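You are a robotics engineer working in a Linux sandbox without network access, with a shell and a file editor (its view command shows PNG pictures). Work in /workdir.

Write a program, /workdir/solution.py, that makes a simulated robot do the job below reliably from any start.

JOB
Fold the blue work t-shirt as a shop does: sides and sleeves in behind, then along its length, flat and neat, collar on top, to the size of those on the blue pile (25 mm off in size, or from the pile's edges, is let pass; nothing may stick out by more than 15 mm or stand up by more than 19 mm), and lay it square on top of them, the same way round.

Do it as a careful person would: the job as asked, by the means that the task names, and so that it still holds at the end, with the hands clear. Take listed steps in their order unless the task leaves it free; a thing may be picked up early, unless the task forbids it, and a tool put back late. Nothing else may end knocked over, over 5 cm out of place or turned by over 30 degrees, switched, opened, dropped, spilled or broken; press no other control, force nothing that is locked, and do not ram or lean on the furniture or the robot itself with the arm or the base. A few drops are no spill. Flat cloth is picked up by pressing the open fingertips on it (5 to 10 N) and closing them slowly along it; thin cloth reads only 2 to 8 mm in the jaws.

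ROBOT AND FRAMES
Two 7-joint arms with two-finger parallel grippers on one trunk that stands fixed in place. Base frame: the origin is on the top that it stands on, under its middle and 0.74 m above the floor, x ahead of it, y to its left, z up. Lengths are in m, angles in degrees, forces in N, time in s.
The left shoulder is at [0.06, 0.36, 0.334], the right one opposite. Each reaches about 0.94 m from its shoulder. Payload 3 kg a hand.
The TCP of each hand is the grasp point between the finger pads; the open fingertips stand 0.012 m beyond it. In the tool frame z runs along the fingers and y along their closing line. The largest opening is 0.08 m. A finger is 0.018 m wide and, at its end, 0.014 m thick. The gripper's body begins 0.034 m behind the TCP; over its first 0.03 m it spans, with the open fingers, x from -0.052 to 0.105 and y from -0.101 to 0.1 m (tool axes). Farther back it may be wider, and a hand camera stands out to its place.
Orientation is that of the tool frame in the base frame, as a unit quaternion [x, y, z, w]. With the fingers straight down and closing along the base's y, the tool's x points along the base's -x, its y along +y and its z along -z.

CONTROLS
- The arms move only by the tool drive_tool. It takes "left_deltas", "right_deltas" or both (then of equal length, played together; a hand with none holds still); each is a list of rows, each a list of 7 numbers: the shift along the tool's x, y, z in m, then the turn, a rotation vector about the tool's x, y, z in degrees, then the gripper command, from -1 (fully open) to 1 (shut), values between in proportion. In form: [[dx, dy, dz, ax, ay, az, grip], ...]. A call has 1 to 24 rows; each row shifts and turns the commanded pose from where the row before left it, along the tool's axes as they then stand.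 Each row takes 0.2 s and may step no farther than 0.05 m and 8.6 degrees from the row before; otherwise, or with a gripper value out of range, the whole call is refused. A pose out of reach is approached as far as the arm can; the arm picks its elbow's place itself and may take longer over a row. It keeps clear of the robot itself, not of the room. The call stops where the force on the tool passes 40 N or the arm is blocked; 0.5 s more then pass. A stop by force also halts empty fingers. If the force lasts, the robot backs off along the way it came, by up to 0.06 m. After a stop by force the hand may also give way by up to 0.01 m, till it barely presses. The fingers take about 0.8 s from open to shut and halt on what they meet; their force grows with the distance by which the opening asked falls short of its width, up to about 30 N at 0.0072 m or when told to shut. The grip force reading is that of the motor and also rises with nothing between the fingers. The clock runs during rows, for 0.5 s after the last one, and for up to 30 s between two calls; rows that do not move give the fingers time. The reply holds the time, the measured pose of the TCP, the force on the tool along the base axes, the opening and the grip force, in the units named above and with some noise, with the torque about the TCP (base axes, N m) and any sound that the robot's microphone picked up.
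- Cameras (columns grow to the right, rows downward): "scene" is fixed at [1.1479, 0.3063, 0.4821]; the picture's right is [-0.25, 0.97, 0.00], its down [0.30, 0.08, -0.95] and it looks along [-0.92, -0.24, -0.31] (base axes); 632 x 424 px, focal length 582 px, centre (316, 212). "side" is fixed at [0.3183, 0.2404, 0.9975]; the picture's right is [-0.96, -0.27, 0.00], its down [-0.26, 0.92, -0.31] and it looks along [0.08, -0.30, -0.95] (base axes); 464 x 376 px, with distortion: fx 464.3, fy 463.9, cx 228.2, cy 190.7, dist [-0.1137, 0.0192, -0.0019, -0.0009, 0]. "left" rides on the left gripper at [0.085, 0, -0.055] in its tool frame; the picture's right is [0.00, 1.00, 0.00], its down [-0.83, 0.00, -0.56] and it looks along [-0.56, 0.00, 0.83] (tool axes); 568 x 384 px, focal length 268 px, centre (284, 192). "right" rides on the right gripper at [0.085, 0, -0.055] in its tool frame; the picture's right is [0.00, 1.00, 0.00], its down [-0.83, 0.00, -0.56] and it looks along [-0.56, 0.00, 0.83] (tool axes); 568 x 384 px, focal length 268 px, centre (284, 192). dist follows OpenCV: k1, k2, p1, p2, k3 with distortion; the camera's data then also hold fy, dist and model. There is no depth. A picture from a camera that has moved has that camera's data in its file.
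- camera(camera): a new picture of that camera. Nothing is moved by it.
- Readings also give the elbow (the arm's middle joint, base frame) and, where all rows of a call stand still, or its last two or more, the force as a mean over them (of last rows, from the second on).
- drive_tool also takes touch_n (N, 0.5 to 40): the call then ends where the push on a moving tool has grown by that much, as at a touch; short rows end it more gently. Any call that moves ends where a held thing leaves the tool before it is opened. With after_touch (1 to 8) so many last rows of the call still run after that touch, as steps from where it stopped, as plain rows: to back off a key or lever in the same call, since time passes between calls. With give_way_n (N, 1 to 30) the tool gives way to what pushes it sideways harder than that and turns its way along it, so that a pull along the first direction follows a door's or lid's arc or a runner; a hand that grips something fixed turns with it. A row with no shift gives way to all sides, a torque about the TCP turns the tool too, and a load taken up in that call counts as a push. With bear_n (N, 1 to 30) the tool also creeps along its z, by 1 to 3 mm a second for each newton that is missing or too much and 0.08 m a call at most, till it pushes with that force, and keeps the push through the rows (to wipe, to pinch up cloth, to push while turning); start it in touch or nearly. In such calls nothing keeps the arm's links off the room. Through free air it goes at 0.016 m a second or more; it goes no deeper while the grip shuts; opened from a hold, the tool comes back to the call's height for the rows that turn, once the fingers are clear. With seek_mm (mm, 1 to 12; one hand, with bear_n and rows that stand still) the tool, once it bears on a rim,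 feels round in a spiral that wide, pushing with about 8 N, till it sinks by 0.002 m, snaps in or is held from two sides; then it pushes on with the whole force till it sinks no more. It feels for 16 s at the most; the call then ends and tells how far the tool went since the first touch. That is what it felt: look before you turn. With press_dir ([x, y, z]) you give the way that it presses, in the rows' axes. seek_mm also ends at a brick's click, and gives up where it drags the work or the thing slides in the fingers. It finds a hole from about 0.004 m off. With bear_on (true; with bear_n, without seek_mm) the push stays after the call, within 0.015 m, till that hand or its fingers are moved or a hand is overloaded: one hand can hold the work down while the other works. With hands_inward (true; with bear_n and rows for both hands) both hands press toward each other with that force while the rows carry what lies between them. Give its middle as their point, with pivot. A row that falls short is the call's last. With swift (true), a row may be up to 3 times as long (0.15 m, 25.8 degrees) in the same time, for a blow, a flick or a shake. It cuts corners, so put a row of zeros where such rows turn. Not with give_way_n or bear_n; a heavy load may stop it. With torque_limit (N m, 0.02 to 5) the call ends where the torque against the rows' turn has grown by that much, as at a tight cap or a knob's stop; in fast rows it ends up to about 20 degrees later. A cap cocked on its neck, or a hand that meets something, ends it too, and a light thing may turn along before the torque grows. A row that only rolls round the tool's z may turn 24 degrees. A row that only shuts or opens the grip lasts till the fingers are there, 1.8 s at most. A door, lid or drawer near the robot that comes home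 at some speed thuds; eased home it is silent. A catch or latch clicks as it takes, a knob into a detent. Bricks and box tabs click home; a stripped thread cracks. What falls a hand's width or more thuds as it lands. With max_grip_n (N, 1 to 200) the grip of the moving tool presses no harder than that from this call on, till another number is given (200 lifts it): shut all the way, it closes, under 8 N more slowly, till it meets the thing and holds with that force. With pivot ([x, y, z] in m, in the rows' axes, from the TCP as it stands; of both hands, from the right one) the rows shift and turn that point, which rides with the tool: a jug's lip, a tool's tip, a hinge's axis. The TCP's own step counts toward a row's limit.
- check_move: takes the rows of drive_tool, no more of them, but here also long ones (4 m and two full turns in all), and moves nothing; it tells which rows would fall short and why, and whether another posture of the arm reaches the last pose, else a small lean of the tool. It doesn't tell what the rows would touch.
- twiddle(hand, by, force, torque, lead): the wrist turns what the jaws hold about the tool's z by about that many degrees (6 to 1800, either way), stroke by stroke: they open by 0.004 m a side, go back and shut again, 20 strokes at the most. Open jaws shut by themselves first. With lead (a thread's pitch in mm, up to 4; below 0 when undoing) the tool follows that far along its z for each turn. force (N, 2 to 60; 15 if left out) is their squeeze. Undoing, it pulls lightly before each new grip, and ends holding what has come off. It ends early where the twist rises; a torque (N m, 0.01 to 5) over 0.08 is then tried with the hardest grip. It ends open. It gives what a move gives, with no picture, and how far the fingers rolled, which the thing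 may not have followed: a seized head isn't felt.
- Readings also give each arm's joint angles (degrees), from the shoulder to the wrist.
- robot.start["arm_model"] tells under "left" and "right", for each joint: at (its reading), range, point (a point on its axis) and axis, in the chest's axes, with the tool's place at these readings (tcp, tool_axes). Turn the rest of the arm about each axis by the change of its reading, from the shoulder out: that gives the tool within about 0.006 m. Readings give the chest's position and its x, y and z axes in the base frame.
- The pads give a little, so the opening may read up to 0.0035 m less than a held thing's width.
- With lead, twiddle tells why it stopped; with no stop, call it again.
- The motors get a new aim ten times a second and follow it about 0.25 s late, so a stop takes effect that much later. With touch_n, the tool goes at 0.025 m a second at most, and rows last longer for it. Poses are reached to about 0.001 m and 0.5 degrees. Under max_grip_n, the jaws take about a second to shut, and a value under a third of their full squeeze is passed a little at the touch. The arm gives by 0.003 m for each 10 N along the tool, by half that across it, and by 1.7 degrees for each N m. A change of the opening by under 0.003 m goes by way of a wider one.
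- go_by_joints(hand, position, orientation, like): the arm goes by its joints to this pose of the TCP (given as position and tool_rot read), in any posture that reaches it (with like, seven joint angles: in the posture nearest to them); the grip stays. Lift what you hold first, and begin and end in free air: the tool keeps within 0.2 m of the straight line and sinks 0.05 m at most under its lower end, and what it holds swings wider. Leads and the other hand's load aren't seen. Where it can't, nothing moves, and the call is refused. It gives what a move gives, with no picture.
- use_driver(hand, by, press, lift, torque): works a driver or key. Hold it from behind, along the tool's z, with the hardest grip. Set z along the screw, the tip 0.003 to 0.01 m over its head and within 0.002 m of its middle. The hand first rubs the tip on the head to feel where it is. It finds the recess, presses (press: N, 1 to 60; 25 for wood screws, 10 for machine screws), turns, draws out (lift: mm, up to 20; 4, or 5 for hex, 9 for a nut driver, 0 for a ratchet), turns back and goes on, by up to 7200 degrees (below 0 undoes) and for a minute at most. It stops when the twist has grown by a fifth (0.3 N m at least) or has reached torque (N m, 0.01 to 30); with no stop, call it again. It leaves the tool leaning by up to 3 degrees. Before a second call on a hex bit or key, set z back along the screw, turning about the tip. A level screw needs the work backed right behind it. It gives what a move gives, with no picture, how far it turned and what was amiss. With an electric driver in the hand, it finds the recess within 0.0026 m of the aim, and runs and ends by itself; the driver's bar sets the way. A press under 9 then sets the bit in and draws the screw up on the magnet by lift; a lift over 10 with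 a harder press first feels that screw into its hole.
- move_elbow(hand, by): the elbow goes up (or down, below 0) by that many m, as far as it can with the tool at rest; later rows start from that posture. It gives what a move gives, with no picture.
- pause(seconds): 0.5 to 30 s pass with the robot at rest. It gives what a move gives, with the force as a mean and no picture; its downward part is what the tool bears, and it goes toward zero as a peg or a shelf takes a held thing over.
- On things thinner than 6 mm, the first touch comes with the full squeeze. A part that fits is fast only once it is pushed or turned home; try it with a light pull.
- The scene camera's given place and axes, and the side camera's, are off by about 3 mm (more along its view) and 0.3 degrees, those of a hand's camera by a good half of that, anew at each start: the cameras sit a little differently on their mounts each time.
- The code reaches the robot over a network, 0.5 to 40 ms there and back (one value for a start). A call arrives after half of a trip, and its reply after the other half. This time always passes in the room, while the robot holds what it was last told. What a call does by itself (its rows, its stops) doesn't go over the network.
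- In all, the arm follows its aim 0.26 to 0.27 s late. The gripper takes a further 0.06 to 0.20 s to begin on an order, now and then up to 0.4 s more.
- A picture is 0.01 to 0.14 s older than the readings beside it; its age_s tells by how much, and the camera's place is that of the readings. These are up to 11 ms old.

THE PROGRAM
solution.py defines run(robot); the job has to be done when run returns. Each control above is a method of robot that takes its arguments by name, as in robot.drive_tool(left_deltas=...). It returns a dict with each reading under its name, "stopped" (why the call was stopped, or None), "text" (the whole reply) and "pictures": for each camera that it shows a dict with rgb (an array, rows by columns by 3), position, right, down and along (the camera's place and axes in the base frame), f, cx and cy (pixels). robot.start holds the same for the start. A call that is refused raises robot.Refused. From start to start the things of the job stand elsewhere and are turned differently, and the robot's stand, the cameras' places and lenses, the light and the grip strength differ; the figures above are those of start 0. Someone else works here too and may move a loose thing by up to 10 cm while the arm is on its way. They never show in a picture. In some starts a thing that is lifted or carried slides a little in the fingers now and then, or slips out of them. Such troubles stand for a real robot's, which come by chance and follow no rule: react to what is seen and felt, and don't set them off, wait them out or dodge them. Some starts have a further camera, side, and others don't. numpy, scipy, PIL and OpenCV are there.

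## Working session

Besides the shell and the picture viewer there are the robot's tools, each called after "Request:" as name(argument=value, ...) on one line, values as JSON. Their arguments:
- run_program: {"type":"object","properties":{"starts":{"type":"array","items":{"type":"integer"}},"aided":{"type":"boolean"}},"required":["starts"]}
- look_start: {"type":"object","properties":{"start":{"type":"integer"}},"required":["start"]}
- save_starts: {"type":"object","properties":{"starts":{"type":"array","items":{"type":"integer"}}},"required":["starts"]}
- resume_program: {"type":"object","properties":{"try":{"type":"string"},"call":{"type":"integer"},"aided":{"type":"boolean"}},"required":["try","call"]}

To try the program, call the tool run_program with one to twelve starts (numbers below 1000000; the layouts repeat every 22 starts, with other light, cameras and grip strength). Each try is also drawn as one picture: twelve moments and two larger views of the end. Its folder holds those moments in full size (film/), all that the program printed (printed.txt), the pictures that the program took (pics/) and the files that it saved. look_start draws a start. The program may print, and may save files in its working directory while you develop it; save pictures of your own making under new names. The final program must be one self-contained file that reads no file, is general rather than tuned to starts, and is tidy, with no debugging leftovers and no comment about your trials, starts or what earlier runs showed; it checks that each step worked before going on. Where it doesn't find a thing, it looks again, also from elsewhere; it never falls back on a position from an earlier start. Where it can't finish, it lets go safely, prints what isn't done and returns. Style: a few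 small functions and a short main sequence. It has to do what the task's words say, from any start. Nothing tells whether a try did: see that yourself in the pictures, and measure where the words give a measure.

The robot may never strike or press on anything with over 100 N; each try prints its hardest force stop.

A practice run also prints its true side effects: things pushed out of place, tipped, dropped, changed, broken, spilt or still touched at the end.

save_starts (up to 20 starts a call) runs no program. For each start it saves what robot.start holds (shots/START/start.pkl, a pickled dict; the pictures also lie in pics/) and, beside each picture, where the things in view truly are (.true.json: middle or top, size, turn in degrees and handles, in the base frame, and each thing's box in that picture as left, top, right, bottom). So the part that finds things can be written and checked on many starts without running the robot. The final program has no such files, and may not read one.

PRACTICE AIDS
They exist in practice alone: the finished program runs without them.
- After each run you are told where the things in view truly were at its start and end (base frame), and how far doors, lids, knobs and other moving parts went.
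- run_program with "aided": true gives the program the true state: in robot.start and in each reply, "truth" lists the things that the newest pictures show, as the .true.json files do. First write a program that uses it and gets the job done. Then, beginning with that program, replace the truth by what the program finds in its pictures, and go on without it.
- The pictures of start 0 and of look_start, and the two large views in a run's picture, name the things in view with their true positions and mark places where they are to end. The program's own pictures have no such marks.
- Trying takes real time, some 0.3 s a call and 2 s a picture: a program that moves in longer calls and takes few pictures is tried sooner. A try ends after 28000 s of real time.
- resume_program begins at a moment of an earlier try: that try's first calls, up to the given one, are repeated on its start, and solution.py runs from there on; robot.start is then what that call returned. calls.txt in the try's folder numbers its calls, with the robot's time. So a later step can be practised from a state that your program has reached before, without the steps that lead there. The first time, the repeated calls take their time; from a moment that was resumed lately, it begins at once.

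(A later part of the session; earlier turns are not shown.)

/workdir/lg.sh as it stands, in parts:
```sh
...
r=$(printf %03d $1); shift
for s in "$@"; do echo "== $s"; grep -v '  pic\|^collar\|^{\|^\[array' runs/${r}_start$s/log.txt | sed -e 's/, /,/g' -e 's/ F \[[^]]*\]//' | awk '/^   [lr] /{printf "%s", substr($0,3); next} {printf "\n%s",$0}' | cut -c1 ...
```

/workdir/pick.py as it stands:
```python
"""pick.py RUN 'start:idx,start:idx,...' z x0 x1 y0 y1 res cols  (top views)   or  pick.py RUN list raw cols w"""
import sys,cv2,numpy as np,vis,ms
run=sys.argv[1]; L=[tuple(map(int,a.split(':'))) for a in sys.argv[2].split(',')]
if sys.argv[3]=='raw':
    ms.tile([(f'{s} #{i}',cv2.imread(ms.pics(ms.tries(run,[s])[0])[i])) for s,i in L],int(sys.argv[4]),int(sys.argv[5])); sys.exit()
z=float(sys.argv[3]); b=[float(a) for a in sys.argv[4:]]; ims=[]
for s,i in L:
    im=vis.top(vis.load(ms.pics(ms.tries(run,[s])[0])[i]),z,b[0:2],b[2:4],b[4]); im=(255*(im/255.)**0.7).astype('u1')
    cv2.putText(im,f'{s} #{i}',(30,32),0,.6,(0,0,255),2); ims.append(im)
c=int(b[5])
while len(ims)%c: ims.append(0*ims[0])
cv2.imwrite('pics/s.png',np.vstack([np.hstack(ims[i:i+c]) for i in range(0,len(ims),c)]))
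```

View /workdir/pics/s.png

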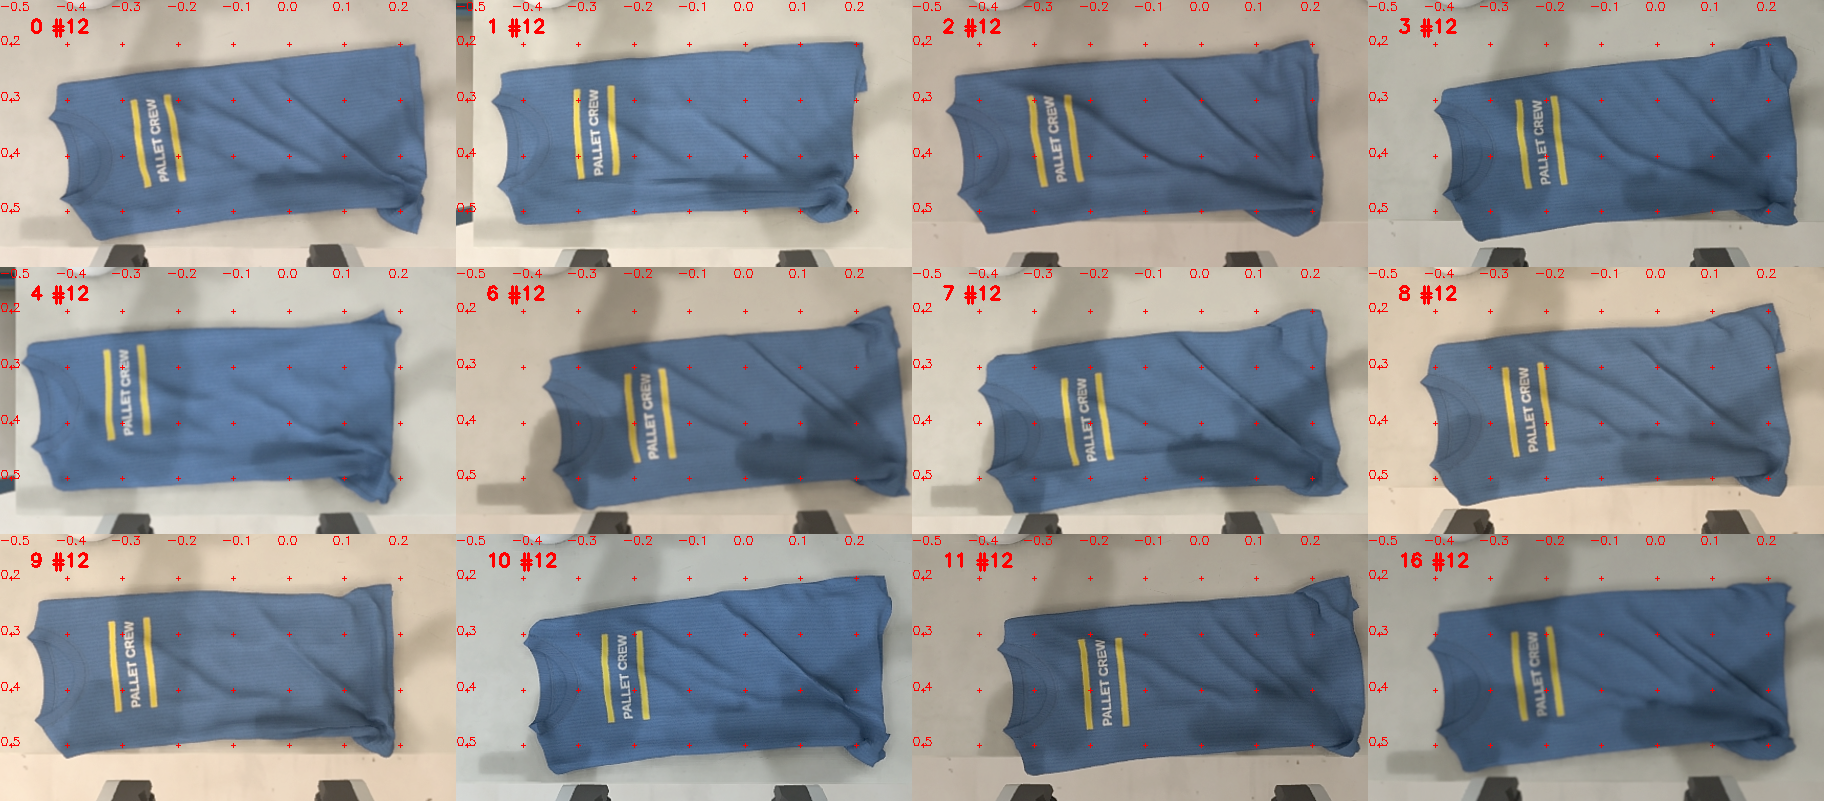

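```bash
cd /workdir; for s in 0 2 3 8; do echo == $s; sed -n '4p' runs/026_start$s/log.txt; grep -n -E "box|GOAL|pic (36|4[0-9]) |push:328|lay_on_pile:52[38]" runs/026_start$s/log.txt | sed -e 's/ q\[[^]]*\]//g' | cut -c1-250 | tail -n 42; tail -n 12 runs/026_start$s/printed.txt | cut -c1-400; done
```

```text
== 0
    box [0.308 0.598] 6.746 0.352 0.276
18:[13 42s 29.2] push:328  l[0.193,0.664,0.017] F w80.1
22:    box [0.364 0.747] 92.758 0.352 0.278
63:    box [ 0.385 -0.086] 96.189 0.665 0.303
85:    box [ 0.379 -0.186] 98.404 0.367 0.32
88:    box [0.363 0.747] 92.642 0.353 0.277
89:    GOAL 180 [0.379 0.224] 90
92:[80 1231s 145.6] push:328  l[0.368,0.681,0.017] F w80.2
93:[81 1240s 150.8] push:328  l[0.379,0.45,0.017] F w80.3
97:    box [0.379 0.234] 91.726 0.352 0.276
101:    box [ 0.376 -0.185] 98.389 0.366 0.321
106:[92 1299s 169.4] lay_on_pile:523  l[0.482,-0.01,0.026] F w60.0 r[0.23,-0.082,0.024] F w60.4
107:  pic 30 scene lay_on_pile:523 (0.04, '')
108:[94 1433s 175.5] lay_on_pile:523  l[0.482,-0.01,0.021] F[1,0,6] w7.9 r[0.23,-0.082,0.018] F[0,0,5] w4.1
109:  pic 31 scene lay_on_pile:523 (0.04, '')
110:[96 1495s 179.9] lay_on_pile:528  l[0.503,0.396,0.068] F w7.8 r[0.244,0.352,0.067] F w3.8
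111:  pic 32 scene lay_on_pile:528 (0.09, '')
118:  pic 36 right lay_on_pile:532 (0.09, [[0.556, 0.122, 0.038], [0.526, 0.424, 0.053], [0.244, 0.393, 0.042], [0.225, 0.091, 0.033]]) ([0.382, 0.267, 0.029], -180.0) ([0.385, 0.227, 0.009], -180.0)
122:    box [0.381 0.247] 90.335 0.363 0.315
124:    GOAL 0 [0.39  0.733] 90
127:[111 1648s 201.3] push:328  l[0.38,0.296,0.018] F[0,-3,0] w80.1
128:[112 1752s 206.1] push:328  l[0.387,0.501,0.019] F w80.1
132:    box [0.394 0.732] 88.674 0.381 0.33
133:    GOAL 90 [0.178 0.8  ] 55
136:[118 1832s 218.9] push:328  l[0.43,0.634,0.016] F w80.1
137:[119 1908s 222.3] push:328  l[0.314,0.633,0.017] F w80.1
140:  pic 40 left see_pile:282
141:    box [0.217 0.797] 50.271 0.384 0.325
142:    GOAL -90 [0.308 0.598] 10.7
145:[125 2022s 235.3] push:328  l[0.274,0.9,0.016] F w80.1
146:[126 2080s 239.4] push:328  l[0.362,0.818,0.016] F w80.1
149:  pic 41 left see_pile:282
150:    box [0.293 0.63 ] 8.298 0.381 0.323
151:    GOAL -90 [0.308 0.598] 8.3
154:[132 2114s 249.6] push:328  l[0.227,0.795,0.017] F w80.1
157:  pic 42 left see_pile:282
158:    box [0.295 0.628] 8.876 0.38 0.322
159:    GOAL -90 [0.308 0.598] 8.9
162:[138 2155s 259.9] push:328  l[0.235,0.794,0.017] F w80.1
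165:  pic 43 left see_pile:282
166:    box [0.296 0.625] 9.047 0.381 0.32
168:  pic 44 left  (0.087, [[0.485, 0.51, 0.053], [0.411, 0.788, 0.042], [0.11, 0.757, 0.034], [0.19, 0.442, 0.036]]) ([0.308, 0.63, 0.029], 99.0) ([0.272, 0.618, 0.009], 100.0)
170:  pic 45 left  (0.087, [[0.485, 0.51, 0.053], [0.411, 0.788, 0.042], [0.11, 0.757, 0.034], [0.19, 0.442, 0.036]]) ([0.308, 0.63, 0.029], 99.0) ([0.272, 0.618, 0.009], 100.0)
== 2
    box [0.209 0.606] 0.935 0.35 0.276
22:    box [0.365 0.709] 92.394 0.352 0.276
63:    box [ 0.385 -0.114] 95.011 0.663 0.317
85:    box [ 0.372 -0.174] 96.805 0.368 0.324
88:    box [0.365 0.709] 92.4 0.352 0.276
89:    GOAL 180 [0.372 0.236] 90
92:[80 1469s 153.3] push:328  l[0.37,0.662,0.018] F w79.8
93:[81 1477s 158.0] push:328  l[0.375,0.462,0.016] F w79.8
97:    box [0.378 0.243] 92.112 0.353 0.274
101:    box [ 0.372 -0.174] 97.008 0.363 0.327
106:[92 1502s 177.3] lay_on_pile:523  l[0.487,-0.014,0.026] F w79.8 r[0.221,-0.042,0.025] F w79.9
107:  pic 30 scene lay_on_pile:523 (0.051, '')
108:[94 1599s 183.5] lay_on_pile:523  l[0.487,-0.015,0.021] F[0,0,7] w8.5 r[0.221,-0.042,0.018] F[0,0,7] w7.4
109:  pic 31 scene lay_on_pile:523 (0.052, '')
110:[96 1695s 188.5] lay_on_pile:528  l[0.504,0.393,0.072] F w8.3 r[0.238,0.386,0.072] F w6.8
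111:  pic 32 scene lay_on_pile:528 (0.107, '')
120:  pic 36 scene lay_on_pile:530 (0.087, '')
125:    box [0.385 0.265] 90.753 0.387 0.328
127:    GOAL 0 [0.39  0.708] 90
130:[113 1908s 210.7] push:328  l[0.383,0.273,0.017] F w80.3
131:[114 2013s 215.2] push:328  l[0.388,0.464,0.017] F w80.3
134:  pic 40 left see_pile:282
135:    box [0.38  0.692] 88.982 0.386 0.341
136:    GOAL 90 [0.097 0.8  ] 55
139:[120 2082s 228.4] push:328  l[0.38,0.614,0.017] F w80.3
140:[121 2160s 232.2] push:328  l[0.241,0.634,0.018] F w80.3
143:  pic 41 left see_pile:282
144:    box [0.137 0.789] 52.553 0.388 0.339
145:    GOAL -90 [0.209 0.606] 4.9
148:[127 2242s 244.7] push:328  l[0.216,0.919,0.016] F w80.3
149:[128 2306s 248.3] push:328  l[0.314,0.831,0.017] F w80.3
152:  pic 42 left see_pile:282
153:    box [0.203 0.641] 2.944 0.382 0.338
154:    GOAL -90 [0.209 0.606] 2.9
157:[134 2340s 258.1] push:328  l[0.177,0.818,0.015] F w80.3
160:  pic 43 left see_pile:282
161:    box [0.204 0.636] 3.536 0.382 0.338
162:    GOAL -90 [0.209 0.606] 3.5
165:[140 2376s 268.3] push:328  l[0.179,0.817,0.016] F w80.3
168:  pic 44 left see_pile:282
169:    box [0.205 0.633] 3.696 0.383 0.337
171:  pic 45 left  (0.075, [[0.397, 0.509, 0.062], [0.369, 0.782, 0.061], [0.053, 0.789, 0.055], [0.102, 0.459, 0.045]]) ([0.183, 0.641, 0.029], 96.0) ([0.178, 0.633, 0.009], 95.0)
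173:  pic 46 left  (0.075, [[0.397, 0.509, 0.062], [0.369, 0.782, 0.061], [0.053, 0.789, 0.055], [0.102, 0.459, 0.045]]) ([0.183, 0.641, 0.029], 96.0) ([0.178, 0.633, 0.009], 95.0)
== 3
    box [0.237 0.641] 10.57 0.353 0.279
18:[13 42s 29.7] push:328  l[0.19,0.662,0.017] F w79.8
22:    box [0.36  0.731] 92.222 0.356 0.279
63:    box [ 0.388 -0.063] 97.13 0.65 0.307
85:    box [ 0.378 -0.194] 95.311 0.367 0.324
88:    box [0.36  0.731] 92.28 0.356 0.279
89:    GOAL 180 [0.378 0.215] 90
92:[80 1229s 146.2] push:328  l[0.368,0.671,0.019] F w79.8
93:[81 1237s 151.3] push:328  l[0.375,0.444,0.015] F w79.8
97:    box [0.373 0.233] 91.161 0.356 0.278
101:    box [ 0.377 -0.194] 95.341 0.366 0.324
106:[92 1295s 170.3] lay_on_pile:523  l[0.492,-0.005,0.025] F w59.6 r[0.23,-0.038,0.025] F w59.5
107:  pic 30 scene lay_on_pile:523 (0.048, '')
108:[94 1362s 172.8] lay_on_pile:523  l[0.492,-0.006,0.023] F[0,-1,8] w6.3 r[0.23,-0.037,0.017] F[1,0,5] w3.1
109:  pic 31 scene lay_on_pile:523 (0.047, '')
110:[96 1440s 177.0] lay_on_pile:528  l[0.5,0.413,0.07] F w6.2 r[0.237,0.399,0.066] F w3.1
111:  pic 32 scene lay_on_pile:528 (0.087, '')
118:  pic 36 right lay_on_pile:532 (0.076, [[0.541, 0.109, 0.022], [0.518, 0.43, 0.051], [0.238, 0.418, 0.058], [0.22, 0.092, 0.045]]) ([0.37, 0.253, 0.029], -176.0) ([0.379, 0.23, 0.009], -179.0)
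122:    box [0.378 0.243] 90.297 0.373 0.323
124:    GOAL 0 [0.39  0.717] 90
127:[111 1550s 198.4] push:328  l[0.377,0.281,0.017] F w80.0
128:[112 1649s 203.2] push:328  l[0.384,0.48,0.017] F w80.0
132:    box [0.38  0.704] 88.904 0.382 0.339
133:    GOAL 90 [0.126 0.8  ] 55
136:[118 1714s 216.4] push:328  l[0.395,0.616,0.017] F w80.0
137:[119 1800s 219.9] push:328  l[0.266,0.63,0.016] F w80.0
140:  pic 40 left see_pile:282
141:    box [0.163 0.796] 48.714 0.385 0.335
142:    GOAL -90 [0.237 0.641] 14.6
145:[125 1869s 231.8] push:328  l[0.208,0.927,0.017] F w80.0
146:[126 1932s 234.7] push:328  l[0.281,0.872,0.016] F w80.0
149:  pic 41 left see_pile:282
150:    box [0.207 0.676] 11.22 0.382 0.335
151:    GOAL -90 [0.237 0.641] 11.2
154:[132 1969s 245.6] push:328  l[0.113,0.831,0.017] F w80.0
157:  pic 42 left see_pile:282
158:    box [0.209 0.674] 11.214 0.381 0.335
159:    GOAL -90 [0.237 0.641] 11.2
162:[138 2015s 255.8] push:328  l[0.112,0.831,0.019] F w80.0
165:  pic 43 left see_pile:282
166:    box [0.208 0.674] 11.258 0.381 0.335
168:  pic 44 left  (0.075, [[0.415, 0.555, 0.05], [0.36, 0.834, 0.057], [0.039, 0.798, 0.039], [0.091, 0.496, 0.022]]) ([0.218, 0.677, 0.029], 103.0) ([0.201, 0.669, 0.009], 103.0)
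170:  pic 45 left  (0.075, [[0.415, 0.555, 0.05], [0.36, 0.834, 0.057], [0.039, 0.798, 0.039], [0.091, 0.496, 0.022]]) ([0.218, 0.677, 0.029], 103.0) ([0.201, 0.669, 0.009], 103.0)
== 8
    box [0.291 0.68 ] -3.522 0.351 0.274
22:    box [0.362 0.806] 93.059 0.354 0.276
63:    box [ 0.381 -0.09 ] 96.502 0.644 0.309
85:    box [ 0.373 -0.172] 97.294 0.357 0.319
88:    box [0.361 0.805] 93.102 0.354 0.275
89:    GOAL 180 [0.373 0.232] 90
92:[80 1474s 150.3] push:328  l[0.364,0.82,0.017] F[0,2,2] w79.6
93:[81 1479s 154.2] push:328  l[0.371,0.598,0.016] F w79.6
94:[82 1484s 158.0] push:328  l[0.378,0.46,0.017] F w79.5
98:    box [0.38  0.242] 92.963 0.35 0.273
102:    box [ 0.373 -0.171] 97.237 0.355 0.319
107:[93 1511s 176.8] lay_on_pile:523  l[0.472,-0.008,0.026] F w79.6 r[0.236,-0.04,0.025] F w79.9
108:  pic 30 scene lay_on_pile:523 (0.048, '')
109:[95 1564s 180.5] lay_on_pile:523  l[0.472,-0.008,0.021] F[-1,0,6] w9.6 r[0.237,-0.039,0.02] F[0,0,5] w9.6
110:  pic 31 scene lay_on_pile:523 (0.05, '')
111:[97 1660s 184.7] lay_on_pile:528  l[0.49,0.396,0.072] F w9.8 r[0.252,0.381,0.071] F w9.1
112:  pic 32 scene lay_on_pile:528 (0.103, '')
119:  pic 36 right lay_on_pile:532 (0.082, [[0.553, 0.139, 0.032], [0.512, 0.445, 0.06], [0.239, 0.426, 0.065], [0.226, 0.123, 0.046]]) ([0.383, 0.243, 0.029], -177.0) ([0.387, 0.234, 0.009], -179.0)
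123:    box [0.382 0.261] 91.62 0.383 0.326
125:    GOAL 0 [0.39  0.798] 90
128:[112 1857s 206.8] push:328  l[0.38,0.326,0.018] F w79.7
129:[113 1991s 211.9] push:328  l[0.384,0.558,0.018] F w79.7
133:    box [0.388 0.791] 89.171 0.39 0.335
134:    GOAL 90 [0.198 0.858] 55
137:[119 2052s 224.7] push:328  l[0.43,0.681,0.016] F w79.7
138:[120 2105s 227.8] push:328  l[0.328,0.675,0.018] F w79.7
141:  pic 40 left see_pile:282
142:    box [0.228 0.851] 51.657 0.393 0.333
143:    GOAL -90 [0.291 0.68 ] 0.5
146:[126 2174s 240.5] push:328  l[0.322,0.992,0.016] F w79.7
147:[127 2239s 244.2] push:328  l[0.421,0.893,0.018] F w79.7
150:  pic 41 left see_pile:282
151:    box [0.286 0.717] -1.28 0.381 0.33
152:    GOAL -90 [0.291 0.68 ] -1.3
155:[133 2272s 256.1] push:328  l[0.27,0.889,0.015] F w79.7
158:  pic 42 left see_pile:282
159:    box [0.286 0.713] -0.892 0.379 0.324
160:    GOAL -90 [0.291 0.68 ] -0.9
163:[139 2311s 266.2] push:328  l[0.267,0.886,0.016] F w79.7
166:  pic 43 left see_pile:282
167:    box [0.286 0.71 ] -0.48 0.378 0.324
169:  pic 44 left  (0.078, [[0.473, 0.57, 0.054], [0.475, 0.844, 0.054], [0.154, 0.861, 0.05], [0.156, 0.556, 0.036]]) ([0.27, 0.713, 0.029], 91.0) ([0.262, 0.712, 0.009], 89.0)
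171:  pic 45 left  (0.078, [[0.473, 0.57, 0.054], [0.475, 0.844, 0.054], [0.154, 0.861, 0.05], [0.156, 0.556, 0.036]]) ([0.27, 0.713, 0.029], 91.0) ([0.262, 0.712, 0.009], 89.0)
```

```bash
cd /workdir; python pick.py 026 '0:23,2:23,3:23,8:23' 0.015 0.15 0.6 -0.45 0.05 0.0011 4; cp pics/s.png pics/a.png;  python pick.py 026 '0:36,2:36,3:36,8:36' 0.06 0.15 0.6 0.0 0.5 0.0011 4; python -c "
import cv2,numpy as np;a=cv2.imread('pics/a.png');b=cv2.imread('pics/s.png');w=min(a.shape[1],b.shape[1]);cv2.imwrite('pics/s.png',np.vstack([a[:,:w],b[:,:w]]))"
```

```text
(no output)
```

View /workdir/pics/s.png

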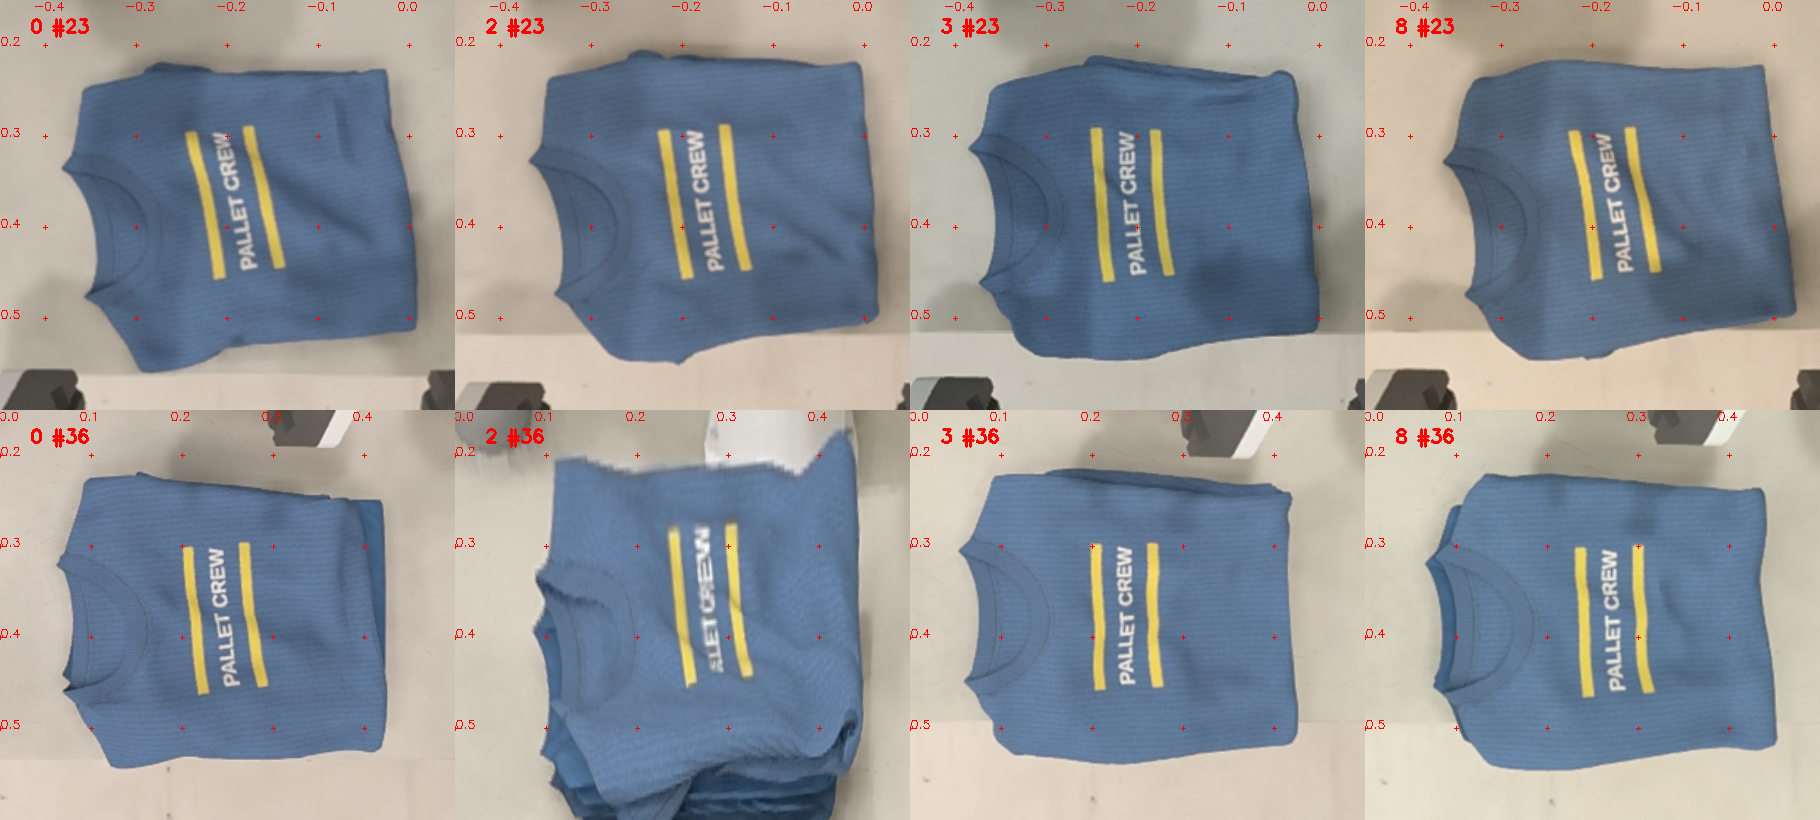

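```bash
cd /workdir; grep -h -B2 -A3 "other arm" runs/026_start*/log.txt | cut -c1-260; cat ids.txt | head -c 600; grep -h "fold_sides:448 \|fold_length:49[4]" runs/026_start9/log.txt | cut -c1-250
```

```text
  pic 33 scene let_go:471 (0.099, '')
[100 1750s 191.6] let_go:472  l[0.504,0.413,0.074] F w23.6 q[16,22,-22,132,8,48,-192] r[0.238,0.417,0.076] F w23.8 q[59,67,28,58,-19,54,-99]
    ! left hand out of reach, approached as far as the arm can: row 2 (row 2: the arm would meet the other arm; short by 0.011 m and 0.0
  pic 34 scene let_go:472 (0.098, '')
[102 1777s 193.1] let_go:472  l[0.504,0.426,0.131] F w23.4 q[19,14,-27,132,4,55,-191] r[0.237,0.423,0.131] F w23.8 q[59,63,29,57,-19,59,-98]
  pic 35 scene let_go:472 (0.087, '')
--
[55 942s 107.1] fold_length:492 J l[0.255,-0.097,0.15] F w60.0 q[64,9,2,139,1,32,-114]
[56 946s 110.8] fold_length:493  l[0.256,-0.097,0.139] F w60.0 q[64,10,3,139,1,30,-114] r[0.459,-0.091,0.126] F w59.6 q[-12,16,44,137,-13,37,-138]
    ! left hand out of reach, approached as far as the arm can: row 9 (row 9: the arm would meet the other arm; short by 0.013 m and 0.0
  pic 15 scene fold_length:493 (0.036, '')
[58 951s 112.2] fold_length:493  l[0.255,-0.097,0.038] F w60.0 q[63,26,3,137,-1,18,-113] r[0.458,-0.091,0.04] F w59.6 q[-3,30,32,135,-28,28,-128]
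  pic 16 scene fold_length:493 (0.036, '')
{0: [0.4139, 0.3869], 1: [0.3808, 0.5643], 2: [0.4428, 0.5052], 3: [0.3389, 0.4718], 4: [0.3428, 0.4289], 5: [0.5561, 0.376], 6: [0.5455, 0.392], 7: [0.4904, 0.3758], 8: [0.3929, 0.4831], 9: [0.4321, 0.5149], 10: [0.4868, 0.4628], 11: [0.424, 0.5209], 12: [0.5141, 0.4038], 13: [0.4728, 0.3965], 14: [0.4408, 0.5372], 15: [0.5281, 0.4568], 16: [0.4998, 0.3268], 17: [0.479, 0.3213], 18: [0.5074, 0.4401], 19: [0.5392, 0.4007], 20: [0.4621, 0.3695], 21: [0.4441, 0.5193]}
[45 884s 96.7] fold_sides:448  l[0.471,0.16,0.02] F[-1,-4,1] w3.9 q[24,25,2,143,-2,12,27] r[0.482,-0.44,0.025] F[0,3,0] w6.5 q[-3,22,-5,148,9,11,-197]
  pic 9 scene fold_sides:448 (0.037, '')
[60 964s 113.3] fold_length:494  l[0.254,-0.099,0.022] F w60.0 q[64,28,2,136,-2,16,-112] r[0.457,-0.09,0.02] F w59.6 q[-1,32,30,134,-30,26,-126]
  pic 17 scene fold_length:494 (0.036, '')
[62 1113s 119.5] fold_length:494  l[0.254,-0.099,0.017] F[1,0,5] w7.0 q[64,29,2,135,-2,16,-112] r[0.457,-0.09,0.018] F[-1,0,7] w7.1 q[-1,33,30,134,-30,26,-126]
  pic 18 scene fold_length:494 (0.035, '')
```

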